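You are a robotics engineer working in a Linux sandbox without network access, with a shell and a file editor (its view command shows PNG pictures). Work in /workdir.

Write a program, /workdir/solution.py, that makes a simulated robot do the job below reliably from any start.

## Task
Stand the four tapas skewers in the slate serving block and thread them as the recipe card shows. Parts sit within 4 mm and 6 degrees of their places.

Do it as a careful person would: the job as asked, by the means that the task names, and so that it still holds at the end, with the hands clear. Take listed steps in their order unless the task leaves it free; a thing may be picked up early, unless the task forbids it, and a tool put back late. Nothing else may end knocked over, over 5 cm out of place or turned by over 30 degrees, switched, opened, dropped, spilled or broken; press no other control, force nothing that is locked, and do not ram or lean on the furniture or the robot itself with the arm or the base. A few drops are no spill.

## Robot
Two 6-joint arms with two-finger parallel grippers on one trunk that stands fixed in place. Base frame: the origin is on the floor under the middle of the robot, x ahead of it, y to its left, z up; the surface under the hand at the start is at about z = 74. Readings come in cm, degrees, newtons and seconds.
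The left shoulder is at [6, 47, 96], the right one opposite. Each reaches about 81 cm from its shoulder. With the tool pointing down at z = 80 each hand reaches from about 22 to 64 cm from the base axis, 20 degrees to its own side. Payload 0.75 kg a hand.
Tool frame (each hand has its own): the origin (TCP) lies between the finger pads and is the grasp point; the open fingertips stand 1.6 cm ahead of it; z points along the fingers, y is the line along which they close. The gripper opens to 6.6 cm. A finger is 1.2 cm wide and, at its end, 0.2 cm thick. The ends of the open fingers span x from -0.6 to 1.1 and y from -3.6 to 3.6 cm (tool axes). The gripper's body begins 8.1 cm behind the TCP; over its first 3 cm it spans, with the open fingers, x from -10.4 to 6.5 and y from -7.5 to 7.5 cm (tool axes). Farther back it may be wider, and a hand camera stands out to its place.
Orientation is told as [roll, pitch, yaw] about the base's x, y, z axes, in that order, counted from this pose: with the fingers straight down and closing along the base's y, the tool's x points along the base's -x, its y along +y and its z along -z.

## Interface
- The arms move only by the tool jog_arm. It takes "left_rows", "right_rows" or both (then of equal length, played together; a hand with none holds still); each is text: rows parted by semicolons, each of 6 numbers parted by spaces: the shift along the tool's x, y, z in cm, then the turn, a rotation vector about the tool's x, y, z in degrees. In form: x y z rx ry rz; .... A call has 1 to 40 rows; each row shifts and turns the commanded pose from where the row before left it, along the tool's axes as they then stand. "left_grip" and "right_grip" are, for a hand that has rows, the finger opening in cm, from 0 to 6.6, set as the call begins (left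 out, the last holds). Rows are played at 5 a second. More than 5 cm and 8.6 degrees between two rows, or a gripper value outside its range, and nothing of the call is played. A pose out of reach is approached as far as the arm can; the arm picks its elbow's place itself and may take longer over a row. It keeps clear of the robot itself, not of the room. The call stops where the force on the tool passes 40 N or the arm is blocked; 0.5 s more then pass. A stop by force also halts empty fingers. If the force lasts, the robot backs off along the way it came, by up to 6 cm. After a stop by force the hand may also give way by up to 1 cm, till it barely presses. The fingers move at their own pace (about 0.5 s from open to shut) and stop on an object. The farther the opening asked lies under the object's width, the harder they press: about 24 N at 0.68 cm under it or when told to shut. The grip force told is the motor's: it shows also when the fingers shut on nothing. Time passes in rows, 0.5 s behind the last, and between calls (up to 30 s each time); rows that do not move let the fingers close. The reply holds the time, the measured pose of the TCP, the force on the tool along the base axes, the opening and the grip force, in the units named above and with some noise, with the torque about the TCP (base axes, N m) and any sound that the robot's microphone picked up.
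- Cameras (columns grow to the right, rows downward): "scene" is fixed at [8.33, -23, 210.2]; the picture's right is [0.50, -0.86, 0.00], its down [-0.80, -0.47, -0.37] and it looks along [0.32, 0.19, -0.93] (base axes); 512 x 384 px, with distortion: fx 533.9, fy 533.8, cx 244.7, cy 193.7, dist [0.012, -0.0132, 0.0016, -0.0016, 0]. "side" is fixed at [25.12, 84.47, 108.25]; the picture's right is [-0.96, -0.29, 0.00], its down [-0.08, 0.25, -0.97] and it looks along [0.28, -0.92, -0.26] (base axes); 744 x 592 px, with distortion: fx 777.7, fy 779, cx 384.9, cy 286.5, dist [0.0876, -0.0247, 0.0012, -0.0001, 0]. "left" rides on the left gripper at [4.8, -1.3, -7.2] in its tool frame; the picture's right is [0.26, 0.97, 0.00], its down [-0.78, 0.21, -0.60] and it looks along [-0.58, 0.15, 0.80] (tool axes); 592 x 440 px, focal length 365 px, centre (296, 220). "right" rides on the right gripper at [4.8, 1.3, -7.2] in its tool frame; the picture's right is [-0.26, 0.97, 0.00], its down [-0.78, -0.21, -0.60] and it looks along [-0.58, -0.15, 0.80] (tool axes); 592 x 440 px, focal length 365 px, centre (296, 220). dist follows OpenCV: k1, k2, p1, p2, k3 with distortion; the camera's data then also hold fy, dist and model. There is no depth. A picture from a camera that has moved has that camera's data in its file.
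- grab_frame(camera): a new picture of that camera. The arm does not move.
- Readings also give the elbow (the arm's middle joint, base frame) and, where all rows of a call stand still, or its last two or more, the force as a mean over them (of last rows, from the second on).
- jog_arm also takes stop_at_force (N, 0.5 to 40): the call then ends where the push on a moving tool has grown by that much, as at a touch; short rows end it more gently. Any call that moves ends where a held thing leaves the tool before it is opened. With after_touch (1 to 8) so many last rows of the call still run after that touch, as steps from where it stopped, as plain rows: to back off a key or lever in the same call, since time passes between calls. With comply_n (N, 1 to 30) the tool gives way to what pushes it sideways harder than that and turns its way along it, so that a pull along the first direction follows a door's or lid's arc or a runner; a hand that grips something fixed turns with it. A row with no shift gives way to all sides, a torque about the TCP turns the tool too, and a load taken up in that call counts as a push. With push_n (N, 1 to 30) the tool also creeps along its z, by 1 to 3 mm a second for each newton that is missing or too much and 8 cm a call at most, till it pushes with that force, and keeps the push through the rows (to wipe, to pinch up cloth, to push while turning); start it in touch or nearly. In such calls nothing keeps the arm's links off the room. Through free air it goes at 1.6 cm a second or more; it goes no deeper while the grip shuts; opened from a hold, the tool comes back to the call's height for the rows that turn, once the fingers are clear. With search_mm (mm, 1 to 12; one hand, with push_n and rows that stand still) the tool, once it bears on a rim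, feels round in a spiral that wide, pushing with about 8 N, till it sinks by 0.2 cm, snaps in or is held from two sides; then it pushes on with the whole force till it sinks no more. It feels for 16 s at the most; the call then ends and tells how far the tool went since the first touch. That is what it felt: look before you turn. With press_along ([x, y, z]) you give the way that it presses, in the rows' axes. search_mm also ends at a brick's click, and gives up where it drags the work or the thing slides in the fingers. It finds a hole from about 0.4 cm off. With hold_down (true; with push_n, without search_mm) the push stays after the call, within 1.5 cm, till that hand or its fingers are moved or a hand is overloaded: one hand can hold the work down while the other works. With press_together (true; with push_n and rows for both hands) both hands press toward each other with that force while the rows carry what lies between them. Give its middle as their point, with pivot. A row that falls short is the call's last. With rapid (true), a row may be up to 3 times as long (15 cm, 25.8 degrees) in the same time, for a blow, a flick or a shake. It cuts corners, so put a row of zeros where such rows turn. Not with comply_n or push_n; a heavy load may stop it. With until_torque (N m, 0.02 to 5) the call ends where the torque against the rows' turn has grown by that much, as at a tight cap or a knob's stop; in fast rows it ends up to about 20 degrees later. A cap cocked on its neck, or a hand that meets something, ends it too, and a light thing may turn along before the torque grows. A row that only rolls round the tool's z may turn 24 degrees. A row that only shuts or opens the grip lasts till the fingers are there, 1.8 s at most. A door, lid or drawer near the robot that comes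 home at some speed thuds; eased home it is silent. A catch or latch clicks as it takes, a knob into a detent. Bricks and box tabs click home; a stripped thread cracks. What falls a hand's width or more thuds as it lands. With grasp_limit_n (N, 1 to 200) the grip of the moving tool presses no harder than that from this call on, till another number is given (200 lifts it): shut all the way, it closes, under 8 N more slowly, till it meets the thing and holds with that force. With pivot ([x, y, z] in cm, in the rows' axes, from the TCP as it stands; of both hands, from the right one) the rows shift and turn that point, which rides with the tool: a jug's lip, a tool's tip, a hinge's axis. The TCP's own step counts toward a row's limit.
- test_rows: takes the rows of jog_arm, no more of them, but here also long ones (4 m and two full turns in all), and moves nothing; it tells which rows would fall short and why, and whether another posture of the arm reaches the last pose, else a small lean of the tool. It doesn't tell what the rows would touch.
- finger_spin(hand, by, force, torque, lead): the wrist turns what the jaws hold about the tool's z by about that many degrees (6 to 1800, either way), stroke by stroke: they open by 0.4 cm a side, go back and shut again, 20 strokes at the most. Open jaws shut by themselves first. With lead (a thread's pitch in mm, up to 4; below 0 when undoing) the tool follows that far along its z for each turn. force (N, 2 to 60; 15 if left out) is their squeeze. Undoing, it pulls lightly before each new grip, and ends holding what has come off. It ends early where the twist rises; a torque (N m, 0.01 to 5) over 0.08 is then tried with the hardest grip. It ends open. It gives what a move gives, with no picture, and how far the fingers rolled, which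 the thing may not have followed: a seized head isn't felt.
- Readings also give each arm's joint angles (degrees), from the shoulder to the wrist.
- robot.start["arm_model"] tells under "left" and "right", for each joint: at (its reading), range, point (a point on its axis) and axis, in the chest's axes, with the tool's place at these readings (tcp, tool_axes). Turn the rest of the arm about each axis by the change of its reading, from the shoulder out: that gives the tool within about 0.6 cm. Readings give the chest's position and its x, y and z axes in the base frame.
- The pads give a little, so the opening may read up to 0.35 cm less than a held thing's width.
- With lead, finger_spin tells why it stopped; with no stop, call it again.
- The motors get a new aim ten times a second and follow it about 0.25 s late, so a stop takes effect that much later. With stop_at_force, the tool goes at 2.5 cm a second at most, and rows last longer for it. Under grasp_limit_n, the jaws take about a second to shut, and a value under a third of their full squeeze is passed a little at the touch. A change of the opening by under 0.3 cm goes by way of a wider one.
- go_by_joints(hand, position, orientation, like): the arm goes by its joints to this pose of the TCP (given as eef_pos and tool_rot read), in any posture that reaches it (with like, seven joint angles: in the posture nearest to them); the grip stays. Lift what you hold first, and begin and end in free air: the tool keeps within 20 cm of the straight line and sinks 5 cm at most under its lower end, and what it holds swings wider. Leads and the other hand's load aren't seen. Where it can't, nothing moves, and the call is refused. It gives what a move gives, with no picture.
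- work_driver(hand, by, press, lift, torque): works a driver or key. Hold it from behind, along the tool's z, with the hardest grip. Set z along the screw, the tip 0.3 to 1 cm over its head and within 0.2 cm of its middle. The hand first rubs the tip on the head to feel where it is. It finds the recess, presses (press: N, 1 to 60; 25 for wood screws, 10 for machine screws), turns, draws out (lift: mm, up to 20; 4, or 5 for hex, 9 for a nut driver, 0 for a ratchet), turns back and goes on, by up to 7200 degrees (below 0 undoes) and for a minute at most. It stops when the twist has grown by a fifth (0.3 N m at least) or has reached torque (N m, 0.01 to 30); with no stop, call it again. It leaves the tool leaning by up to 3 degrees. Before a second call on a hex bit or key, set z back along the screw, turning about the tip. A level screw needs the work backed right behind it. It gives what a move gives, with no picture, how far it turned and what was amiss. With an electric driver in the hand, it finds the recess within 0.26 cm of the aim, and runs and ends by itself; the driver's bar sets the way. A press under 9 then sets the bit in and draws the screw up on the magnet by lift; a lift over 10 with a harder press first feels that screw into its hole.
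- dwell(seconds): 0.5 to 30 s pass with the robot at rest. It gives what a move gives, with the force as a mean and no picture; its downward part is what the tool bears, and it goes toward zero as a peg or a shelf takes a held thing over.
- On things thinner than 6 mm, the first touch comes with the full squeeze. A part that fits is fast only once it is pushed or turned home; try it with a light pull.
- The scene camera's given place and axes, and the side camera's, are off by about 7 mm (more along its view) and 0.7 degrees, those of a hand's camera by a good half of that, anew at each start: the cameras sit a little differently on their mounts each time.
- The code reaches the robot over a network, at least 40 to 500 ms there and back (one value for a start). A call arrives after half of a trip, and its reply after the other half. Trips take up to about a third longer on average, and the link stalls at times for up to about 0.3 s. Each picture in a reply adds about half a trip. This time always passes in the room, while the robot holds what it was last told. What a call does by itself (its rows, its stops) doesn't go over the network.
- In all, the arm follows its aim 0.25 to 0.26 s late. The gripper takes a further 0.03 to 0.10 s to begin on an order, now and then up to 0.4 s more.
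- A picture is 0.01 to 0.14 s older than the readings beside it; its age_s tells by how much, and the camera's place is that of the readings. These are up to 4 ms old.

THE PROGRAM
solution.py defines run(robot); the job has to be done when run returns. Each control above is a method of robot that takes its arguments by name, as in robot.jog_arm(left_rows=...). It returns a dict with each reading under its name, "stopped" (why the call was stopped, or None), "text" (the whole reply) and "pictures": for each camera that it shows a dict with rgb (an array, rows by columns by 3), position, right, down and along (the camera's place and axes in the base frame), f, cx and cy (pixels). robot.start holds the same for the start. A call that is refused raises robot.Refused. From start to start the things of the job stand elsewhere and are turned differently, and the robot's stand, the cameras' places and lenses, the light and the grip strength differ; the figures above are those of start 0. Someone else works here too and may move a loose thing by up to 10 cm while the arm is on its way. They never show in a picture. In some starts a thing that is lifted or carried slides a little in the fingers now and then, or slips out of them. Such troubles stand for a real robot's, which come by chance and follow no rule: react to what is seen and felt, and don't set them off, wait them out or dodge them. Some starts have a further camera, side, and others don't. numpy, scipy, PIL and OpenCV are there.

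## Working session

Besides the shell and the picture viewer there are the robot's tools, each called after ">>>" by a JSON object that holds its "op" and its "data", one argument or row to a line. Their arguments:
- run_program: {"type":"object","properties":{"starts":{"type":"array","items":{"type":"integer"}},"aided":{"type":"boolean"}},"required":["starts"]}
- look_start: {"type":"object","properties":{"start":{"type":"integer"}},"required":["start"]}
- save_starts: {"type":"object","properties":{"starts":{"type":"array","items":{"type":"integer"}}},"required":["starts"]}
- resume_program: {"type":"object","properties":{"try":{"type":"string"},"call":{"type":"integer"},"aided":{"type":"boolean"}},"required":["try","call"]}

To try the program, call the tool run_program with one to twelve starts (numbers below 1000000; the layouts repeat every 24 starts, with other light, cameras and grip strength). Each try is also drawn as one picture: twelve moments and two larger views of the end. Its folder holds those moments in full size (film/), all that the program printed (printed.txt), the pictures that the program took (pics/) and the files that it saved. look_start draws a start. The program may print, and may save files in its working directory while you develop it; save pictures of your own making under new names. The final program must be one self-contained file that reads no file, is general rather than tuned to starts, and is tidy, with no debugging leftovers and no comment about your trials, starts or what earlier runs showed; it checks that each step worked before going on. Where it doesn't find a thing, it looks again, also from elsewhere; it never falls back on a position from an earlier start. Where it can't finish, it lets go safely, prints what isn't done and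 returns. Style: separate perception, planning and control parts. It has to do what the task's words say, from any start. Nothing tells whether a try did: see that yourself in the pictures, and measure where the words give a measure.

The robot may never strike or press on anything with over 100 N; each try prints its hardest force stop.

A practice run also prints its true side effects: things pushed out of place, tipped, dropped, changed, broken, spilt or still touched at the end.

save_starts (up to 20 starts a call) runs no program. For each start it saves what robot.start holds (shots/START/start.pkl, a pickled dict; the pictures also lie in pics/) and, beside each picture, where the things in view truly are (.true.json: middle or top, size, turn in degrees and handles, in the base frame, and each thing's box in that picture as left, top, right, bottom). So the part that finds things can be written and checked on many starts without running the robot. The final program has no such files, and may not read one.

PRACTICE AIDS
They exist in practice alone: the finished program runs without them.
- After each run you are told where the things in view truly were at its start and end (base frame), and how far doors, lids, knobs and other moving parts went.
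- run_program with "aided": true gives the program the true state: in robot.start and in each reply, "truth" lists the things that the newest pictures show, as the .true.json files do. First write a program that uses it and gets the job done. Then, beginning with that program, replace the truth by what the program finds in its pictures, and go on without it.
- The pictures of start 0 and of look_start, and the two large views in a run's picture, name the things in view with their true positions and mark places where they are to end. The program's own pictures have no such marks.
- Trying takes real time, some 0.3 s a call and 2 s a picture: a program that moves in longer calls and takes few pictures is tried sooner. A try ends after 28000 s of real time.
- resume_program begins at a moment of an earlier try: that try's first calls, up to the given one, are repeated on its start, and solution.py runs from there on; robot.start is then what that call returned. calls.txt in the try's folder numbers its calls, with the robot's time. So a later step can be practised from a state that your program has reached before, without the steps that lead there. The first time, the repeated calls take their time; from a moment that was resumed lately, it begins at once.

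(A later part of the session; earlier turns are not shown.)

```bash
cd /workdir; sed -n 1,330p src/60_job.py
```

```text
# =============================================================================
# Control: moving about and looking
# =============================================================================

PARKED = {"left": frame((25.0, 42.0, 104.0), TOOL_DOWN), "right": frame((25.0, -42.0, 104.0), TOOL_DOWN)}
OVER_ALL, ABOVE_SKEWERS = 95.0, 87.5


class Workplace:
    """The two arms and the table, with the means to get about and to keep the table's state known."""

    def __init__(self, robot):
        self.robot, self.table = robot, None
        self.arms = {hand: Arm(robot, hand) for hand in HANDS}
        self.calibrations = {hand: arm.calibration for hand, arm in self.arms.items()}
        self.random = np.random.default_rng(0)

    def other(self, arm):
        return next(other for other in self.arms.values() if other is not arm)

    def travel(self, arm, tool, room, opening=None):
        options = {} if opening is None else arm.fingers_at(opening)
        path = route(arm.calibration, room, arm.tool, tool, opening or arm.opening, arm.load)
        if path is None:
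            raise Setback(f"the {arm.hand} arm found no free way")
        arm.way_out = None
        arm.travel(path, **options)
        if arm.load and not arm.holds_load():
            raise Setback(f"the {arm.load.name} slipped out")

    def park(self, arm):
        if not arm.parked:
            self.travel(arm, PARKED[arm.hand], Room(self.table.things()))
            arm.parked = True

    def go(self, arm, tool, room, opening=None):
        self.park(self.other(arm))
        self.travel(arm, tool, room, opening)

    def look(self, arm):
        view, other = arm.look(), self.other(arm)
        view.screens += arm_bodies(other.hand, other.joints, other.opening)
        return view

    def look_past_load(self, arm):
        view = self.look(arm)
        if arm.load:
            view.screens += Thing(arm.load.name, view.tool @ arm.load.pose).bodies()
        return view

    def look_from_near(self, arm, tool, points, room, apart_from=(), opening=None):
        """A view of some points from a vantage near a tool pose, as a list that is empty if there is none."""
        there = vantage(arm.calibration, room, tool, points, opening or arm.opening, arm.load, apart_from, self.random)
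        if there is None:
            return []
        self.go(arm, there, room, opening)
        return [self.look_past_load(arm)]

    def come_looking(self, arm, tool, points, room, count, opening=None):
        """Goes to a tool pose by way of some vantages. Returns their views of some points."""
        views = []
        for _ in range(count):
            eyes = [place(view.pose) for view in views] + [place(tool @ arm.calibration.mount())]
            views += self.look_from_near(arm, tool, points, room, eyes, opening)
        self.go(arm, tool, room, opening)
        return views

    def tour(self, tools):
        """Views from tool poses high over the table, given by hand."""
        room, views = Room(self.table.things(), ABOVE_SKEWERS), {hand: [] for hand in HANDS}
        for arm in sorted(self.arms.values(), key=lambda arm: arm.parked):
            for tool in in_order(arm.calibration, tools[arm.hand], arm.joints):
                if place(arm.tool)[2] < OVER_ALL - 3.0:
                    self.go(arm, raised(arm.hand, arm.tool, OVER_ALL), Room(self.table.things()))
                if route(arm.calibration, room, arm.tool, tool, WIDEST, arm.load) is not None:
                    self.go(arm, tool, room, None if arm.load else WIDEST)
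                    views[arm.hand].append(self.look_past_load(arm))
        return views

    def survey(self, points, views=()):
        """Looks at some points from several sides, beyond what some views show, and updates the table."""
        points = points[~covered(points, self.table.slabs, ("card",), 0.0)]
        wanted = np.full(len(points), 2.5)
        for hand, view in views:
            wanted = np.maximum(wanted - worth(self.calibrations[hand], view.tool[None], points)[0], 0.0)
        room = Room(self.table.things(), ABOVE_SKEWERS)
        more = self.tour(covering_poses(self.calibrations, room, points, wanted, self.random))
        views = [view for _, view in views] + more["left"] + more["right"]
        if views:
            self.table.update(views)

    def survey_all(self, views=()):
        self.survey(spots_around(np.array([45.0, -5.0, TABLE]), 62.0), views)

    def overview(self):
        """The fixed camera's view, with the arms out of the way."""
        for arm in self.arms.values():
            if not arm.parked:
                arm.jump(raised(arm.hand, arm.tool, 104.0))
                arm.jump(PARKED[arm.hand])
                arm.parked = True
        view = View(self.robot.grab_frame(camera="scene")["pictures"]["scene"])
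        view.screens = [body for arm in self.arms.values() for body in arm_bodies(arm.hand, arm.joints, WIDEST)]
        view.wood = table_tone([view])
        return view

    def set_up(self):
        """Finds the block, calibrates both arms on it and finds everything else."""
        for attempt in range(6):
            if attempt % 2 == 0:
                self.table = first_impression([self.overview()], attempt // 2)
            block, room = self.table.block, Room(self.table.things(), ABOVE_SKEWERS)
            views = self.tour({hand: calibration_poses(self.calibrations[hand], room, block, self.random) for hand in HANDS})
            if calibrate(self.calibrations, block, views):
                break
        else:
            raise Setback("the serving block was not found")
        if block.pose[1, 0] > 0.0:
            block.pose = block.pose @ frame(rotation=about(2, np.pi))
        self.survey_all([(hand, view) for hand in HANDS for view in views[hand]])

    def withdraw(self, arm):
        """Takes a hand out of whatever it was doing, and notes if it has lost its load."""
        if arm.parked and not arm.load:
            return
        arm.wait(3)
        if not arm.holds_load():
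            width = pressed_width(arm.load) if arm.load else arm.opening
            self.table.held = None if arm.load else self.table.held
            arm.release(max(width, arm.opening))
        if arm.way_out is not None:
            way_out, arm.way_out = arm.way_out, None
            arm.glide(way_out, 0.7, free=False)
        arm.glide(raised(arm.hand, arm.tool, OVER_ALL), 2.0, free=False)
        arm.jump(arm.tool)

    def take_stock(self, spots):
        """Looks round some spots, and all over the table if something is missing then."""
        for arm in self.arms.values():
            self.withdraw(arm)
        self.survey(np.concatenate([spots_around(spot, 10.0) for spot in spots]))
        for _ in range(2):
            if self.table.missing():
                self.survey_all()


# =============================================================================
# Control: picking things up and putting them in place
# =============================================================================

# Where to aim, try after try, along and across the camera's line of sight, in steps that suit a peg or a bore.
AIMS = np.array([(0.0, 0.0), (0.0, 0.0), (-1.0, 0.0), (1.0, 0.0), (0.0, 1.0), (0.0, -1.0)])
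PEG_AIM, BORE_AIM = 0.13, 0.28
CROSSING = 0.85


def skin_points(thing):
    return carry(thing.pose, thing.shape.parts[0].corners[::5])


def shaft_points(skewer):
    return carry(skewer.pose, np.outer([4.0, 6.0, 8.0, SKEWER_TIP], UP))


class Handling:
    """One move of one thing by one arm."""

    def __init__(self, workplace, move):
        self.workplace, self.table, self.arm = workplace, workplace.table, workplace.arms[move.hand]
        self.thing, self.pick, self.berth, self.way = move.thing, move.pick, move.berth, move.way

    def fetch(self):
        """Goes to the thing, closes in on it by sight, grips it and lifts it."""
        workplace, arm, thing, pick = self.workplace, self.arm, self.thing, self.pick
        hover, planned = backed(pick.tool, BACK_OFF), copy.copy(thing)
        views = workplace.come_looking(arm, hover, skin_points(thing), Room(self.table.things()), 1, pick.opening)
        views.append(workplace.look(arm))
        self.recognise(views, planned)
        arm.way_out = hover
        for distance in (3.0, 0.3):
            arm.glide(backed(following(pick.tool, planned, thing), distance), 0.8, free=distance > 1.0)
            views.append(workplace.look(arm))
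            self.track(views)
        arm.glide(following(pick.tool, planned, thing), 0.3, free=False)
        arm.grip()
        arm.load = Thing(thing.name, inverse(arm.tool) @ thing.pose)
        self.table.take(thing)
        if not arm.holds_load():
            raise Setback(f"the fingers did not get hold of the {thing.name}")
        arm.way_out = shifted(arm.tool, 3.5 * UP)
        arm.glide(arm.way_out, 0.7)
        self.check_grip()

    def recognise(self, views, planned):
        """Makes sure that the thing is there, and lies as the pick was planned for."""
        thing = self.thing
        found = self.table.follow(thing, views, self.table.around(thing))
        if found.merit < LIKELY:
            raise Setback(f"the {thing.name} is not where it was")
        thing.pose = found.thing.pose
        if (gap(thing.pose, planned.pose)[0] > 1.0 or abs(tilt_of(thing.pose) - tilt_of(planned.pose)) > np.radians(14)
                or is_lying(thing) != is_lying(planned)
                or is_lying(thing) and abs(thing.pose[:3, 2] @ planned.pose[:3, 2]) < np.cos(np.radians(20))):
            raise Rethink

    def track(self, views):
        """Refines the thing's pose, having made sure that the newest view still shows it there."""
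        thing, bodies = self.thing, self.table.around(self.thing)
        turns = (3.0, 3.0) if is_lying(thing) else (1.0, 3.0 * (thing.name == "manchego"))
        if fit(thing, views[-1:], leeway(*turns, 0.2, 0.1), 0.3, bodies).edges < LIKELY:
            raise Setback(f"the {thing.name} has moved")
        thing.pose = fit(thing, views, leeway(*turns, 0.3, 0.2), 0.3, bodies).pose

    def check_grip(self):
        """Looks how the load sits in the fingers. Returns the view, and whether the load has slid."""
        arm = self.arm
        if not arm.holds_load():
            raise Setback(f"the {self.thing.name} slipped out")
        view = self.workplace.look(arm)
        found = fit_held(arm.load, view)
        if found.merit < LIKELY:
            raise Setback(f"the {self.thing.name} cannot be made out between the fingers")
        distance, angle = gap(arm.load.pose, found.thing.pose)
        arm.load = found.thing
        view.screens += Thing(arm.load.name, view.tool @ arm.load.pose).bodies()
        return view, distance > 0.35 or angle > np.radians(6.0)

    def deliver(self):
        """Takes the load into its berth, lets go and checks that it sits there."""
        arm = self.arm
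        if self.berth.hole is None:
            self.set_down()
        else:
            self.mate()
        self.table.put(self.way.pose, self.berth.hole)
        arm.release(arm.opening)
        arm.glide(arm.way_out, 0.8)
        self.check_seated()

    def bring_over(self, points, count):
        """Carries the load to where its way into the berth begins. Returns views of some points there."""
        arm, berth = self.arm, self.berth
        for _ in range(3):
            self.way = placings(arm.calibration, self.thing.name, [arm.load.pose], berth)[0]
            if self.way is None:
                raise Rethink
            views = self.workplace.come_looking(arm, arm.carrying(self.way.pose, berth.entry), points, berth.room, count)
            view, slid = self.check_grip()
            if not slid:
                return views + [view]
        raise Setback(f"the {self.thing.name} keeps sliding in the fingers")

    def set_down(self):
        arm = self.arm
        self.bring_over(None, 0)
        arm.way_out = arm.tool
        arm.glide(arm.carrying(self.way.pose, 1.0), 0.6)
        arm.glide(arm.carrying(self.way.pose, 0.1 + self.way.drop), 0.3, free=False)

    def mate(self):
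        """Sets a skewer's peg into its hole, or threads a piece on its skewer; after a miss it aims anew."""
        arm, stack = self.arm, self.table.stacks[self.berth.hole]
        for aim in AIMS:
            if stack:
                views = self.bring_over(shaft_points(stack[0]), 2)
                if len(stack) > 1 and self.table.confirm(stack[-1], views, fit_seated) is False:
                    raise Setback(f"the {stack[-1].name} that has to go first is not on the skewer")
                mouth, middle = self.find_tip(stack[0], views)
            else:
                rim = ring(0.8, -COLLAR_TOP, 6) + place(self.berth.pose)
                mouth = middle = self.find_hole(self.bring_over(rim, 2))
            sight = heading_of(mouth - place(arm.tool @ arm.calibration.mount()))
            offset = about(2, sight)[:, :2] @ aim * (BORE_AIM if stack else PEG_AIM)
            if self.enter(mouth + offset) and self.still_straight():
                return self.slide_home(mouth + offset, middle + offset)
            print(f"The {self.thing.name} did not go straight into place; trying again.")
            arm.glide(arm.way_out, 0.6, free=False)
        raise Setback(f"the {self.thing.name} does not go into its place")

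    def find_hole(self, views):
        """The middle of the hole's mouth, as the newest views show it."""
        block = self.table.block
        found = fit(block, views, leeway(0.3, 0.5, 0.3, 0.2), 0.5, self.table.around(block), trusting_last(views))
        hole = np.array([[BLOCK_HOLES[self.berth.hole], 0.0, block.shape.half[2]]])
        if found.edges < SLAB_EDGES or np.linalg.norm(carry(found.pose, hole) - carry(block.pose, hole)) > 0.9:
            raise Setback("the block is not where it was")
        return carry(found.pose, hole)[0]

    def find_tip(self, skewer, views):
        """Where a skewer's tip is, as the newest views show it, and where it would be with the skewer upright."""
        found = fit_standing(skewer, views, self.table.around(skewer), trusting_last(views))
        if found.edges < LIKELY:
            raise Setback("a skewer is not where it was")
        skewer.pose = found.pose
        tip = along_axis(skewer, SKEWER_TIP)
        return tip, upright_point(skewer, tip[2]) if tilt_of(skewer.pose) > LEANING else tip

    def pointing(self, spot):
        """The tool pose that has the load turned as in its berth, with its lower end at a spot."""
        return self.arm.carrying(frame(spot - self.thing.shape.corners[:, 2].min() * UP, axes(self.way.pose)))

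    def enter(self, mouth):
        """Takes the load's lower end a little way past a mouth or a tip. Returns whether nothing held it up."""
        arm, level = self.arm, self.pointing(mouth)
        end, arm.way_out = carry(inverse(level), mouth[None])[0], shifted(level, ENTRY * UP)
        start = sinking(arm.calibration, arm.calibration.joints_for(level), end, mouth[2] + ENTRY)
        arm.glide(arm.calibration.tool(start), 0.5)
        arm.sink(end, mouth[2] + 0.8)
        arm.aim(end, mouth + 0.15 * UP)
        arm.sink(end, mouth[2] - CROSSING, free=False)
        return arm.locate(end)[2] < mouth[2] - 0.3

    def still_straight(self):
        """Whether the load has kept its seat in the fingers. A slight turn is made up for if the arm's reach allows."""
        arm, before = self.arm, self.arm.load
        if self.check_grip()[1]:
            return False
        if np.isinf(strain(arm.calibration, arm.carrying(self.way.pose, self.way.drop))):
            arm.load = before
        return True

    def slide_home(self, mouth, middle):
        """Takes the load down as far as the hand can follow it, drawing a leaning skewer upright on the way."""
        arm, depth = self.arm, self.berth.entry - ENTRY - self.way.drop - 0.25
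        depths = np.linspace(CROSSING, depth, int((depth - CROSSING) / 2.0) + 2)[1:]
        beyond = PLAY * unit((middle - mouth) * [1.0, 1.0, 0.0])
        arm.way_out = self.pointing(middle + ENTRY * UP)
        for number, down in enumerate(depths):
```

```bash
cd /workdir; sed -n 330,560p src/60_job.py; cat src/50_arm.py
```

```text
        for number, down in enumerate(depths):
            tool = self.pointing(middle + beyond * (number == 0) - down * UP)
            arm.glide(tool, 0.4, free=down < depths[-1])
            if place(arm.tool)[2] - place(tool)[2] > 0.5:
                arm.glide(tool, 0.4, free=False)
            if place(arm.tool)[2] - place(tool)[2] > 0.8:
                raise Setback(f"the {self.thing.name} stuck on its way down")

    def check_seated(self):
        """Makes sure, from a second side if need be, that the thing is where it was put."""
        thing, views = self.thing, []
        check = self.table.follow if self.berth.hole is None else fit_seated
        for least in (SURE, LIKELY):
            views += self.workplace.look_from_near(self.arm, self.arm.tool, skin_points(thing), Room(self.table.things()),
                                                   [place(view.pose) for view in views])
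            found = check(thing, views, self.table.around(thing)) if views else Find(0.0, thing)
            if found.merit > least:
                thing.pose = found.thing.pose
                return
        raise Setback(f"the {thing.name} is not seen in its place")


def trusting_last(views):
    """Slack for the cameras of some views, where it is the last one that the hand will move on from."""
    return np.append(np.full(len(views) - 1, 0.05), 0.0)


class Reseating(Handling):
    """A move of a threaded piece that squares it and brings it over its hole, and so sets its skewer upright.

    How far it has to go is taken from the survey before, since the hand's close views seldom show the block.
    """

    def __init__(self, workplace, move):
        super().__init__(workplace, move)
        self.home = way_home(self.thing, self.table)
        self.planned = Thing(self.thing.name, self.pick.tool @ self.pick.grip)

    def grasp(self, distance):
        return backed(following(self.pick.tool, self.planned, self.thing), distance)

    def size_up(self, views):
        views.append(self.workplace.look(self.arm))
        found = fit_threaded(self.thing, views, self.table.around(self.thing), trusting_last(views))
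        if found.edges < LIKELY:
            raise Setback(f"the threaded {self.thing.name} cannot be made out")
        self.thing.pose = found.pose

    def take_hold(self):
        """Closes in on the piece by sight and grips it. Returns how it sits in the hand."""
        arm = self.arm
        views = self.workplace.come_looking(arm, backed(self.pick.tool, BACK_OFF + 3.0), skin_points(self.thing),
                                            Room(self.table.things()), 2, self.pick.opening)
        self.size_up(views)
        arm.way_out = arm.tool
        arm.glide(self.grasp(3.5), 0.7)
        self.size_up(views)
        for distance, step, tolerance in ((1.5, 0.5, 1.2), (0.0, 0.3, 0.8)):
            arm.glide(self.grasp(distance), step, free=distance > 0.0)
            if gap(arm.tool, self.grasp(distance))[0] > tolerance:
                raise Setback(f"the fingers did not get round the threaded {self.thing.name}")
        arm.grip()
        return frame(place(inverse(arm.tool) @ self.thing.pose) * [1.0, 0.0, 1.0], axes(self.pick.grip))

    def set_right(self):
        """Lifts the piece a little, squares it, takes it as far past its place as its bore has play, and back."""
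        arm, grip = self.arm, self.take_hold()
        spot = place(self.thing.pose) + self.home + (self.way.drop + 0.25) * UP
        beyond = PLAY * unit(self.home) * (np.linalg.norm(self.home) > ASTRAY)
        tool = frame(spot, axes(self.way.pose)) @ inverse(grip)
        arm.way_out = shifted(tool, (self.berth.entry - self.way.drop) * UP)
        arm.glide(tool, 0.4, free=False)
        for target in (spot + beyond, spot, spot):
            if np.linalg.norm((arm.locate(place(grip)) - target)[:2]) > 0.15:
                arm.creep(creeping(arm.calibration, arm.joints, place(grip), target))
        arm.release(arm.opening)
        arm.glide(arm.way_out, 0.6)


def lay_down(workplace, arm):
    """Lets go of a load just above a free spot, however it sits in the hand. Returns that spot."""
    table = workplace.table
    tool = laying_down(arm.calibration, table, arm.load, arm.tool)
    if tool is None:
        raise Setback(f"there is no place to put the {arm.load.name} down")
    workplace.go(arm, shifted(tool, 3.0 * UP), Room(table.things()))
    arm.way_out = arm.tool
    arm.glide(tool, 0.5, free=False)
    table.held = None
    arm.release(arm.opening)
    arm.glide(arm.way_out, 0.8)
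    return place(tool)


# =============================================================================
# The job
# =============================================================================

# Pictures that leave nothing to reckon with are a setback like any other.
TROUBLES = (Setback, ValueError, IndexError)


class Job:
    """Makes move after move, and looks at things again after each setback, until the block is seen complete."""

    def __init__(self, workplace):
        self.workplace, self.table = workplace, workplace.table
        self.doubts, self.reseatings = [], Counter()
        self.idle_rounds = self.troubles_in_hand = 0

    def work(self):
        setbacks = 0
        for _ in range(120):
            try:
                if self.doubts:
                    self.workplace.take_stock(self.doubts)
                self.doubts = []
                if not self.step():
                    return
                self.doubts = []
            except Rethink:
                self.doubts = []
            except TROUBLES as setback:
                print(f"Setback: {setback}.")
                self.doubts = self.doubts or [place(self.table.block.pose)]
                self.troubles_in_hand += self.table.held is not None
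                setbacks += 1
                if setbacks > 20:
                    return

    def step(self):
        """Does what needs doing next. Returns whether there may be more to do."""
        table = self.table
        if not table.held:
            self.troubles_in_hand = 0
            if (self.crooked_pieces() or not table.open_holes()) and self.inspect():
                return True
        return bool(table.open_holes()) and self.advance()

    def crooked_pieces(self):
        """The threaded pieces, with their holes, that seem to need setting right and were not tried too often."""
        return [(hole, piece) for hole, stack in enumerate(self.table.stacks) for piece in stack[1:]
                if is_crooked(piece, self.table) and self.reseatings[piece] < 5]

    def inspect(self):
        """Looks the block over and has a crooked piece set right. Returns whether one was moved."""
        workplace, table = self.workplace, self.table
        workplace.take_stock([place(stack[-1].pose) for stack in table.stacks if stack])
        for hole, piece in self.crooked_pieces():
            self.reseatings[piece] += 1
            move = reseating_move(workplace.calibrations, table, hole, piece)
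            if move:
                self.doubts = [place(piece.pose)]
                piece.failed_picks.append(move.pick.tool)
                Reseating(workplace, move).set_right()
                return True
        return False

    def advance(self):
        """Makes the next move, or looks all over the table if there is none. Returns whether to go on."""
        workplace, table = self.workplace, self.table
        holder = next((arm for arm in workplace.arms.values() if arm.load), None)
        holding = holder and {holder.hand: [Pick(0.0, holder.tool, holder.load.pose, holder.opening)]}
        move = next_move(workplace.calibrations, table, holding) if self.troubles_in_hand < 2 else None
        if move is None and holder:
            workplace.take_stock([lay_down(workplace, holder)])
        elif move is None:
            self.idle_rounds += 1
            if self.idle_rounds > 3:
                return False
            workplace.survey_all()
        else:
            self.make(move)
        return True

    def make(self, move):
        handling = Handling(self.workplace, move)
        try:
            if not self.table.held:
                self.doubts = [place(move.thing.pose)]
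                handling.fetch()
            self.doubts = [place(move.berth.pose)]
            handling.deliver()
        except Setback:
            move.thing.failed_picks.append(move.pick.tool)
            raise


def clear_away(workplace):
    """Puts down what a hand still holds and takes both hands out of the way."""
    for _ in range(3):
        try:
            for arm in workplace.arms.values():
                workplace.withdraw(arm)
                if arm.load:
                    lay_down(workplace, arm)
            for arm in workplace.arms.values():
                workplace.park(arm)
            return
        except TROUBLES as setback:
            print(f"Setback while clearing away: {setback}.")
    print("NOT DONE: the hands are not clear.")


def report(table):
    for hole in range(len(BLOCK_HOLES)):
        stack = table.stacks[hole] if table else []
        faults = ([f"it lacks the {layer[hole]}" for layer in RECIPE[len(stack):]]
                  + [f"the {part.name} seems crooked" for part in stack if is_crooked(part, table)])
        print(f"Hole {hole + 1}: " + (f"NOT DONE, {', '.join(faults)}." if faults else "done."))


def run(robot):
    workplace = Workplace(robot)
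    try:
        workplace.set_up()
        Job(workplace).work()
    except TROUBLES as setback:
        print(f"Giving up: {setback}.")
    if workplace.table:
        clear_away(workplace)
    report(workplace.table)


# =============================================================================
# Control: one arm
# =============================================================================

GRIP_FORCE = 20.0


class Setback(Exception):
    """A step did not go as planned; the things have to be looked at again."""


class Rethink(Exception):
    """A thing lies or sits otherwise than a move was planned for; the move has to be planned anew."""


class Arm:
    """Moves an arm to true tool poses, leading each joint by what it sags and what its friction holds back."""

    SAG = np.radians([0.0, 1.5, 0.75, 0.0, 0.1, 0.0])
    FRICTION = np.radians([0.2, 0.2, 0.5, 0.15, 0.3, 0.22])
    LOADED_FRICTION = np.radians([0.0, 0.85, 0.05, 0.0, 0.0, 0.0])
    SLACK, CREEPING_SLACK = np.radians(0.04), np.radians([0.03, 0.1, 0.08, 0.08, 0.08, 0.08])

    def __init__(self, robot, hand):
        self.robot, self.hand = robot, hand
        self.read(robot.start)
        mount = inverse(forward(hand, self.joints)) @ camera_pose(robot.start["pictures"][hand])
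        self.calibration = Calibration(hand, mount, View(robot.start["pictures"][hand]))
        self.load, self.way_out, self.parked = None, None, False
        self.sense = np.zeros(6)
        self.surplus = np.zeros((2, 6))
        self.command = self.joints - self.lag(self.joints, self.sense)

    def read(self, reply):
        self.joints = backward(self.hand, pose_from_reading(reply[self.hand + "_eef_pos"], reply[self.hand + "_tool_rot"]))
        self.opening = min(reply[self.hand + "_grip_width"], WIDEST)

    def call(self, control, **arguments):
        """Has the robot make a move. Returns whether it played all of it."""
        try:
            reply = control(**arguments)
        except self.robot.Refused as refusal:
            raise Setback(f"the {self.hand} arm refused a move: {refusal}") from refusal
        self.read(reply)
        self.parked = False
        cut_short = reply["stopped"] or "out of reach" in reply["text"]
        if cut_short:
            self.command = self.joints - self.lag(self.joints, self.sense)
        if reply["stopped"]:
            raise Setback(f"the {self.hand} arm was stopped: {reply['stopped']}")
        return not cut_short

    @property
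    def tool(self):
        return self.calibration.tool(self.joints)

    def lag(self, joints, sense):
        """By how much joints rest beyond their commands, after moving in a sense from -1 to 1."""
        load = gravity_load(self.hand, joints)
        learnt = 0.5 * ((1 - sense) * self.surplus[0] + (1 + sense) * self.surplus[1])
        return self.SAG * load - (self.FRICTION + self.LOADED_FRICTION * np.abs(load)) * sense + learnt

    def jump(self, tool):
        """Goes to a pose in free air by the robot's own way, which also ties the command to a known pose."""
        joints = self.calibration.joints_for(tool)
        asked = forward(self.hand, joints)
        self.sense = np.sign(joints - self.joints)
        self.call(self.robot.go_by_joints, hand=self.hand, position=place(asked).tolist(),
                  orientation=reading_angles(asked).tolist())
        self.command = joints

    def rows_to(self, commands):
        """The rows of jog_arm that lead through joint commands, none of them too long."""
        rows = []
        for command in commands:
            distance, angle = gap(forward(self.hand, self.command), forward(self.hand, command))
            count = int(max(distance / 4.6, angle / np.radians(7.8))) + 1
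            poses = forward(self.hand, np.linspace(self.command, command, count + 1))
            steps = twist_of(inverse(poses[:-1]) @ poses[1:])
            rows += [[*step[3:], *np.degrees(step[:3])] for step in steps]
            self.command = command
        return rows

    def play(self, rows, **options):
        """Plays rows of jog_arm. Returns whether the arm could reach them all."""
        lines = [" ".join(f"{value:.5f}" for value in row) for row in rows]
        return all(self.call(self.robot.jog_arm, **{self.hand + "_rows": "; ".join(lines[first:first + 40])}, **options)
                   for first in range(0, len(lines), 40))

    def follow(self, path, rest=2, free=True, slack=SLACK, **options):
        """Passes through joint readings, one a row. In free air, what is left over at the end is learnt."""
        commands, before = [], self.joints
        for joints in path:
            self.sense = np.clip(self.sense + (joints - before) / slack, -1.0, 1.0)
            commands.append(joints - self.lag(joints, self.sense))
            before = joints
        reached = self.play(self.rows_to(commands) + [[0.0] * 6] * rest, **options)
        distance, angle = gap(forward(self.hand, self.joints), forward(self.hand, path[-1]))
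        if distance > 3.5 or angle > np.radians(7.0):
            self.command = self.joints - self.lag(self.joints, self.sense)
            raise Setback(f"the {self.hand} arm fell short of its way")
        if free and reached:
            share = np.array([1 - self.sense, 1 + self.sense]) / (1 + self.sense**2)
            self.surplus = np.clip(self.surplus + share * (self.joints - path[-1]), -0.015, 0.015)

    def travel(self, path, **options):
        """Follows a finely spaced route at travelling speed, starting and ending gently."""
        count = len(path)
        rows = int(count / 3.0) + 3
        progress = np.cumsum(np.minimum(np.minimum(np.arange(1, rows + 1), np.arange(rows, 0, -1)), 3.0))
        self.follow(path[np.maximum(np.round(progress / progress[-1] * count).astype(int) - 1, 0)], **options)

    def glide(self, tool, step=1.0, **options):
        self.follow(straight(self.calibration, self.tool, tool, step), **options)

    def locate(self, point, joints=None):
        """Where a point of the tool is, or would be at other joint readings."""
        return carry(self.calibration.tool(self.joints if joints is None else joints), point[None])[0]

    def creep(self, joints, free=True):
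        """Goes a short way, with the joints that need not move resting in the middle of their friction."""
        rows = 1 + int(gap(self.tool, self.calibration.tool(joints))[0] / 0.5)
        self.sense = np.zeros(6)
        self.follow(np.linspace(self.joints, joints, rows + 1)[1:], free=free, slack=self.CREEPING_SLACK)

    def sink(self, point, height, free=True):
        """Takes a point of the tool to a height by the shoulder alone, whose arc is steep and does not waver."""
        self.creep(sinking(self.calibration, self.joints, point, height), free)

    def aim(self, point, target):
        """Sets the other joints so that sinking will take a point of the tool to a target, keeping above it.

        The higher the point has drifted, the less is gained by going on, since a long way down spoils the aim.
        """
        for _ in range(8):
            miss = np.linalg.norm(self.locate(point, sinking(self.calibration, self.joints, point, target[2])) - target)
            if miss < 0.05 + 0.15 * max(self.locate(point)[2] - target[2] - 1.4, 0.0):
                return
            joints = creeping(self.calibration, self.joints, point, target)
            joints[1] = min(self.joints[1], sinking(self.calibration, joints, point, target[2] + 0.45)[1])
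            self.creep(joints)

    def fingers_at(self, opening):
        return {self.hand + "_grip": float(np.clip(opening, 0.0, WIDEST))}

    def wait(self, rows, **options):
        self.play([[0.0] * 6] * rows, **options)

    def grip(self, opening=0.0):
        self.wait(7, grasp_limit_n=GRIP_FORCE, **self.fingers_at(opening))

    def release(self, width):
        self.load = None
        self.wait(4, **self.fingers_at(width + RELEASE + 0.1))

    def holds_load(self):
        return self.load is not None and abs(self.opening - pressed_width(self.load)) < 0.5

    def carrying(self, pose, height=0.0):
        """The tool pose that has the load at a height above a pose."""
        return shifted(pose @ inverse(self.load.pose), height * UP)

    def look(self):
        picture = self.robot.grab_frame(camera=self.hand)["pictures"][self.hand]
        return self.calibration.view(picture, self.joints, self.opening)
```

```bash
cd /workdir; cat tools/runlib.py; cat tools/_a.py | head -60; cat tools/t_plan.py; ls runs | tail -14; grep -n "Rethink\|move" runs/035_start120039/notes.txt | head -60
```

```text
from lib import *
def load(run):
    """calls and the pictures of a recorded run"""
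    C=pickle.load(open(run+'/calls.pkl','rb'))
    files=[f for f in sorted(glob.glob(run+'/pics/*.png'),key=lambda f:int(f.split('/')[-1].split('_')[0])) if '/000_' not in f]
    P=[]; last=C[0][2]
    for k,(n,kw,r) in enumerate(C):
        if k==0 or isinstance(r,str): continue
        if 'left_eef_pos' in r: last=r
        if n=='grab_frame':
            c=kw['camera']; P.append(dict(call=k,cam=c,meta=r['pictures'][c],file=files[len(P)] if len(P)<len(files) else None,r=last,truth=r.get('truth')))
            assert P[-1]['file'] is None or c in P[-1]['file'],(P[-1]['file'],c)
    return C,P
def joints_of(h,r): return backward(h,pose_from_reading(r[h+'_eef_pos'],r[h+'_tool_rot']))
def mkview(cal,p): h=p['cam']; return cal[h].view(picture(p),joints_of(h,p['r']),min(6.6,p['r'][h+'_grip_width']))
def calibrated(run,verbose=True):
    s=int(run.split('start')[1])
    if os.path.exists(run+'/calls.pkl'):
        C,P=load(run); st=C[0][2]; sel={h:[p for p in P if p['cam']==h][1:9] for h in HANDS}
    else:
        st=start(s); P=oldrun(run); sel={h:[p for p in P if p['cam']==h and p['tag'] in ('cal','')][:12] for h in HANDS}
    cal={h:Calibration(h,inverse(pose_from_reading(st[h+'_eef_pos'],st[h+'_tool_rot']))@camera_pose(st['pictures'][h]),View(start(0)['pictures'][h])) for h in HANDS}
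    views={h:[mkview(cal,p) for p in sel[h]] for h in HANDS}
    T=truethings(truth(s%24)); b=[x for x in T if x.name=='block'][0]; true=b.pose.copy(); t=time.time()
    q=calibrate(cal,b,views); off=b.pose@inverse(true)
    if verbose:
        print(run,q,'blk err',twist_of(inverse(true)@b.pose),'%.1f s'%(time.time()-t))
        for h in HANDS: e=cal[h].errors; print('  ',np.degrees(e[:6]),np.degrees(e[6:10]),e[10:13],np.degrees(e[13:16]),e[16:])
    for x in T:
        if x is not b: x.pose=off@x.pose
    return cal,b,T,P,off
def surveyed(run):
    cal,b,T,P,off=calibrated(run,False); V=[]
    for p in P:
        if p['cam'] in HANDS:
            v=mkview(cal,p); o=[h for h in HANDS if h!=p['cam']][0]; v.screens+=arm_bodies(o,joints_of(o,p['r']),6.6); V.append(v)
    p=P[0]; sc=View(picture(p)); sc.screens=[x for h in HANDS for x in arm_bodies(h,joints_of(h,p['r']),6.6)]; sc.wood=table_tone([sc])
    return cal,b,T,V,sc
RUNS=[f'runs/010_start{s}' for s in (1,2,6,11,13,14,15,16,19,21,22,23)]
class Replay:
    def __init__(s,run):
        s.run=run='/workdir/runs/'+run; s.C,s.P=load(run); st=s.C[0][2]; s.by={p['call']:p for p in s.P}
        s.cal={h:Calibration(h,inverse(pose_from_reading(st[h+'_eef_pos'],st[h+'_tool_rot']))@camera_pose(st['pictures'][h]),View(dict(st['pictures'][h],rgb=np.zeros((440,592,3),np.uint8)))) for h in HANDS}
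        s.states=sorted(int(f[-8:-4]) for f in glob.glob(run+'/state_*.pkl')); s.table(0)
    def table(s,call):
        n=max([k for k in s.states if k<=call] or s.states[:1]); d=s.state=pickle.load(open(s.run+'/state_%04d.pkl'%n,'rb'))
        for h in HANDS: s.cal[h].errors=d['errors'][h]; s.cal[h].wood=d['wood'][h]
        t=Table([Thing(*x) for x in d['slabs']]); t.unsure=set(); t.loose=[Thing(*x) for x in d['loose']]; t.stacks=[[Thing(*x) for x in k] for k in d['stacks']]
        return t
    def view(s,call): return mkview(s.cal,s.by[call])
    def pics(s,a,b): return [k for k in s.by if a<=k<=b]
    def show(s,calls,name,cols=3,z=0.7):
        ims=[]
        for k in calls:
            im=cv2.resize(cv2.imread(s.by[k]['file']),(int(592*z),int(440*z)),interpolation=cv2.INTER_AREA); cv2.putText(im,str(k),(4,16),0,.6,(0,255,255),2); ims.append(im)
        grid(ims,name,cols)
def grid(ims,name,cols=3):
    ims=list(ims)+[np.zeros_like(ims[0])]*(-len(ims)%cols)
    cv2.imwrite('/workdir/view/'+name+'.png',np.vstack([np.hstack(ims[i:i+cols]) for i in range(0,len(ims),cols)]))
def commands(C):
    """per jog call: dict(call,hand,cmds (rows x6), q0, q1, t0,t1, force)"""
    cmd={h:None for h in HANDS}; out=[]; last=C[0][2]
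    for k,(n,kw,r) in enumerate(C):
        if k==0 or isinstance(r,str) or 'left_eef_pos' not in r: continue
        if n=='go_by_joints': cmd[kw['hand']]=pose_from_reading(kw['position'],kw['orientation'])
        if n=='jog_arm':
            h='left' if 'left_rows' in kw else 'right'
            if cmd[h] is not None:
                before=backward(h,cmd[h]); P=[]
                for row in kw[h+'_rows'].split(';'):
                    v=np.array(row.split(),float); cmd[h]=cmd[h]@frame(v[:3],turn(np.radians(v[3:]))); P.append(cmd[h])
                out.append(dict(call=k,hand=h,c0=before,cmds=backward(h,np.array(P)),q0=joints_of(h,last),q1=joints_of(h,r),t0=last['clock'],t1=r['clock'],force=r[h+'_force'],stopped=r['stopped'],w=r[h+'_grip_width']))
                if r['stopped']: cmd[h]=None
        last=r
    return out
def views(R,a,b):
    V=[]
    for k in R.pics(a,b):
        p=R.by[k]
        if p['cam'] not in HANDS: continue
        v=R.view(k); o=[h for h in HANDS if h!=p['cam']][0]; v.screens+=arm_bodies(o,joints_of(o,p['r']),6.6); v.k=k; V.append(v)
    return V
from runlib import *
import pickle,glob,sys
def dump(run,a,b):
    R=Replay(run); R.table(a)
    for i in range(a,b):
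        n,kw,r=R.C[i]
        if 'right_eef_pos' not in r: print(i,n); continue
        h='right' if 'right_rows' in kw or kw.get('hand')=='right' else 'left'
        q=joints_of(h,r); T=R.cal[h].tool(q)
        print(i,h,np.round(place(T),2),'yhead %.1f'%np.degrees(heading_of(T[:3,1])),'bank %.1f'%np.degrees(np.arcsin(T[2,1])),'tilt %.1f'%np.degrees(np.arccos(-T[2,2])),r[h+'_grip_width'],r[h+'_grip_force'],r[h+'_force'],np.degrees(q).round(),r['stopped'] or '')
if __name__=='__main__':
  for a,b in ((786,797),(820,832),(860,872)):
    dump('033_start84025',a,b); print()
from lib import *
def layout(s):
    st=start(s); T=truethings(truth(s)); run=f'/workdir/runs/010_start{s}'
    cal={h:Calibration(h,inverse(pose_from_reading(st[h+'_eef_pos'],st[h+'_tool_rot']))@camera_pose(st['pictures'][h]),View(st['pictures'][h])) for h in HANDS}
    b=[x for x in T if x.name=='block'][0]; sk=[x for x in T if x.name=='skewer']; sk.sort(key=lambda t:t.pose[0,3]+.1*t.pose[1,3]); d=place(sk[-1].pose)-place(sk[0].pose)
    if b.pose[1,0]>0: b.pose=b.pose@frame(rotation=about(2,np.pi))
    c=np.mean([place(x.pose) for x in sk],0); c[2]=74; rack=Thing('rack',frame(c,about(2,heading_of(d))))
    if os.path.exists(run+'/slabs.pkl'):
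        S=[Thing(*x) for x in pickle.load(open(run+'/slabs.pkl','rb'))]; F=[b,rack]+[x for x in S if x.name in('card','board')]; P=[Thing(*x) for x in pickle.load(open(run+'/pieces.pkl','rb'))]
        for x in F: x.pose[2,3]=TABLE
    else:
        v=View(st['pictures']['scene']); v.wood=table_tone([v])
        F=[b,rack,Thing('card',slab_guesses([v],'card',1)[0])]+[Thing('board',p) for p in slab_guesses([v],'board',2)]; P=[x for x in T if x.name in PIECES]
        for p in P: p.pose=p.pose@frame(rotation=about(1,np.radians(p.tilt)))
        F=[f for f in F if f.name!='board' or not any(covered(place(p.pose)[None],[f],('board',),.8)[0] and p.pose[2,3]<75.4 for p in P+[b,rack])]
    for p in P: p.pose=shifted(p.pose,-np.clip(above_ground(carry(p.pose,p.shape.points),F).min(),-.4,.4)*UP)
    t=Table(F); t.unsure=set(); t.loose=sk+P
    if t.missing()['tomato']:
        x=Thing('tomato',frame()); sp,_=free_spots(t,x); x.pose=frame(sp[np.linalg.norm(sp-[40,-35,74],axis=1).argmin()]+1.2*UP); t.loose.append(x)
    return cal,t
def play(s):
    cal,t=layout(s); t0=time.time(); out=f'{s}:'
    for k in range(30):
        if not t.open_holes(): break
        m=next_move(cal,t)
        if m is None: out+=' STUCK %s %s'%(t.open_holes(),[(x.name,place(x.pose)[:2].round()) for x in t.loose if x.name in [t.next_on(h).name for h in t.open_holes()]]); break
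        src='*' if m.thing not in t.loose else ''
        out+=' %s%s%s%s'%(m.thing.name[:2],src,m.hand[0].upper(),'_%.0f,%.0f'%tuple(place(m.berth.pose)[:2]) if m.berth.hole is None else m.berth.hole)+('(%.0f)'%m.cost if m.cost>7 else '')+('d%.0f'%m.way.drop if m.way.drop>1.5 else '')
        t.take(m.thing); t.put(m.way.pose,m.berth.hole)
    print(out,'t%.0f'%(time.time()-t0),flush=True)
if __name__=='__main__':
    L=[int(x) for x in sys.argv[2:]] or range(24)
    for s in L[int(sys.argv[1])::2]: play(s)
034_start96026
034_start96039
035_start120000
035_start120001
035_start120002
035_start120005
035_start120008
035_start120010
035_start120012
035_start120015
035_start120025
035_start120026
035_start120039
035_start120063
17:87  held 0.94 [ 0.25 -0.02  1.46] moved 0.16 1.1 axis [ 0.78  0.   -0.63] w 1.27
18:89  held 0.84 [ 0.24 -0.02  1.46] moved 0.01 0.2 axis [ 0.78  0.   -0.63] w 1.27
24:108  held 0.87 [0.24 0.01 1.55] moved 0.09 1.6 axis [-0.88  0.   -0.47] w 1.27
25:108 !!! Rethink
27:114  held 0.93 [0.23 0.01 1.57] moved 0.02 0.6 axis [-0.88  0.   -0.47] w 1.27
30:124  held 0.86 [0.22 0.01 1.59] moved 0.02 1.3 axis [-0.89  0.01 -0.45] w 1.27
39:142  held 0.94 [ 0.28 -0.02  1.45] moved 0.10 0.7 axis [ 0.77  0.   -0.63] w 1.28
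40:144  held 0.87 [ 0.26 -0.02  1.46] moved 0.02 0.5 axis [ 0.77  0.   -0.64] w 1.28
46:163  held 0.90 [0.12 0.02 1.65] moved 0.25 2.9 axis [-0.89  0.   -0.45] w 1.25
47:163 !!! Rethink
49:165  held 0.93 [0.11 0.02 1.66] moved 0.01 1.7 axis [-0.88  0.   -0.48] w 1.25
55:183  held 0.94 [0.22 0.02 1.37] moved 0.03 1.1 axis [-0.88  0.01 -0.48] w 1.29
56:183 !!! Rethink
58:185  held 0.95 [0.22 0.03 1.38] moved 0.01 0.9 axis [-0.88  0.01 -0.47] w 1.29
64:203  held 0.94 [0.16 0.03 1.51] moved 0.11 1.4 axis [-0.88  0.   -0.47] w 1.27
65:203 !!! Rethink
67:205  held 0.94 [0.17 0.03 1.49] moved 0.02 0.1 axis [-0.88  0.   -0.47] w 1.27
73:223  held 0.95 [0.21 0.02 1.28] moved 0.24 1.2 axis [-0.88  0.01 -0.48] w 1.28
74:223 !!! Rethink
76:225  held 0.95 [0.2  0.02 1.29] moved 0.01 0.5 axis [-0.88  0.01 -0.47] w 1.28
82:243  held 0.95 [0.27 0.02 1.5 ] moved 0.08 1.3 axis [-0.88  0.01 -0.47] w 1.29
83:243 !!! Rethink
85:245  held 0.96 [0.27 0.02 1.51] moved 0.00 0.3 axis [-0.88  0.01 -0.47] w 1.29
91:263  held 0.95 [0.17 0.03 1.32] moved 0.11 2.8 axis [-0.89  0.01 -0.45] w 1.28
92:263 !!! Rethink
94:265  held 0.94 [0.17 0.03 1.33] moved 0.01 0.5 axis [-0.9   0.01 -0.45] w 1.28
100:283  held 0.94 [0.26 0.02 1.43] moved 0.12 0.9 axis [-0.87 -0.   -0.49] w 1.28
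101:289  held 0.92 [0.26 0.02 1.44] moved 0.01 1.7 axis [-0.88  0.   -0.47] w 1.28
104:293 !!! Rethink
106:295  held 0.90 [0.23 0.03 1.5 ] moved 0.07 0.9 axis [-0.88  0.02 -0.47] w 1.28
112:313  held 0.95 [0.25 0.02 1.29] moved 0.22 1.3 axis [-0.88  0.01 -0.48] w 1.28
113:313 !!! Rethink
115:315  held 0.95 [0.24 0.02 1.3 ] moved 0.01 0.2 axis [-0.88  0.01 -0.48] w 1.28
121:333  held 0.95 [0.23 0.02 1.7 ] moved 0.01 0.1 axis [-0.87  0.01 -0.49] w 1.26
122:339  held 0.88 [0.21 0.02 1.77] moved 0.07 4.1 axis [-0.9   0.01 -0.43] w 1.26
125:349 !!! Rethink
127:351  held 0.93 [0.19 0.02 1.75] moved 0.02 2.6 axis [-0.88  0.01 -0.47] w 1.26
133:369  held 0.95 [0.17 0.02 1.25] moved 0.22 1.6 axis [-0.88  0.   -0.48] w 1.30
134:369 !!! Rethink
136:371  held 0.94 [0.16 0.02 1.26] moved 0.02 0.1 axis [-0.88  0.   -0.48] w 1.30
142:389  held 0.95 [0.32 0.02 1.55] moved 0.03 0.3 axis [-0.87 -0.   -0.49] w 1.29
143:395  held 0.88 [0.31 0.03 1.63] moved 0.07 4.7 axis [-0.91  0.01 -0.42] w 1.29
146:403  held 0.85 [0.28 0.04 1.68] moved 0.06 0.6 axis [-0.91  0.01 -0.42] w 1.29
155:421  held 0.95 [ 0.38 -0.    1.31] moved 0.13 1.1 axis [-0.83  0.   -0.55] w 1.25
156:423  held 0.87 [ 0.36 -0.01  1.35] moved 0.04 0.3 axis [-0.84 -0.   -0.55] w 1.25
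172:459  held 0.81 [0.17 0.04 1.46] moved 0.15 2.4 axis [-0.83  0.   -0.56] w 1.31
173:465  held 0.94 [0.18 0.04 1.47] moved 0.02 2.7 axis [-0.85  0.01 -0.52] w 1.31
176:479  held 0.93 [0.17 0.04 1.5 ] moved 0.03 2.3 axis [-0.87  0.01 -0.49] w 1.31
179:490  held 0.94 [0.15 0.05 1.52] moved 0.03 1.1 axis [-0.87  0.02 -0.5 ] w 1.31
182:501  held 0.94 [0.14 0.05 1.54] moved 0.02 0.2 axis [-0.87  0.02 -0.49] w 1.31
185:507  held 0.89 [0.15 0.05 1.54] moved 0.02 1.1 axis [-0.88  0.02 -0.48] w 1.31
194:525  held 0.95 [ 0.35 -0.02  1.25] moved 0.24 2.8 axis [-0.85 -0.01 -0.52] w 1.27
195:527  held 0.87 [ 0.33 -0.03  1.27] moved 0.03 0.1 axis [-0.85 -0.01 -0.52] w 1.27
202:548  held 0.87 [0.59 0.02 1.51] moved 0.15 16.0 axis [-0.9   0.02 -0.44] w 1.27
203:554  held 0.91 [0.62 0.02 1.5 ] moved 0.04 3.4 axis [-0.92  0.01 -0.39] w 1.27
206:565  held 0.86 [0.58 0.02 1.53] moved 0.06 1.3 axis [-0.92  0.01 -0.39] w 1.27
213:583  held 0.91 [ 0.21 -0.01  1.03] moved 0.02 1.4 axis [-0.03 -0.01 -1.  ] w 2.29
214:585  held 0.88 [ 0.11 -0.03  1.09] moved 0.12 3.8 axis [ 0.04  0.01 -1.  ] w 2.29
220:604  held 0.90 [0.33 0.   1.01] moved 0.10 0.6 axis [-0.35  0.01 -0.94] w 2.29
221:610  held 0.91 [0.34 0.   1.01] moved 0.01 0.2 axis [-0.35  0.   -0.93] w 2.29
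```

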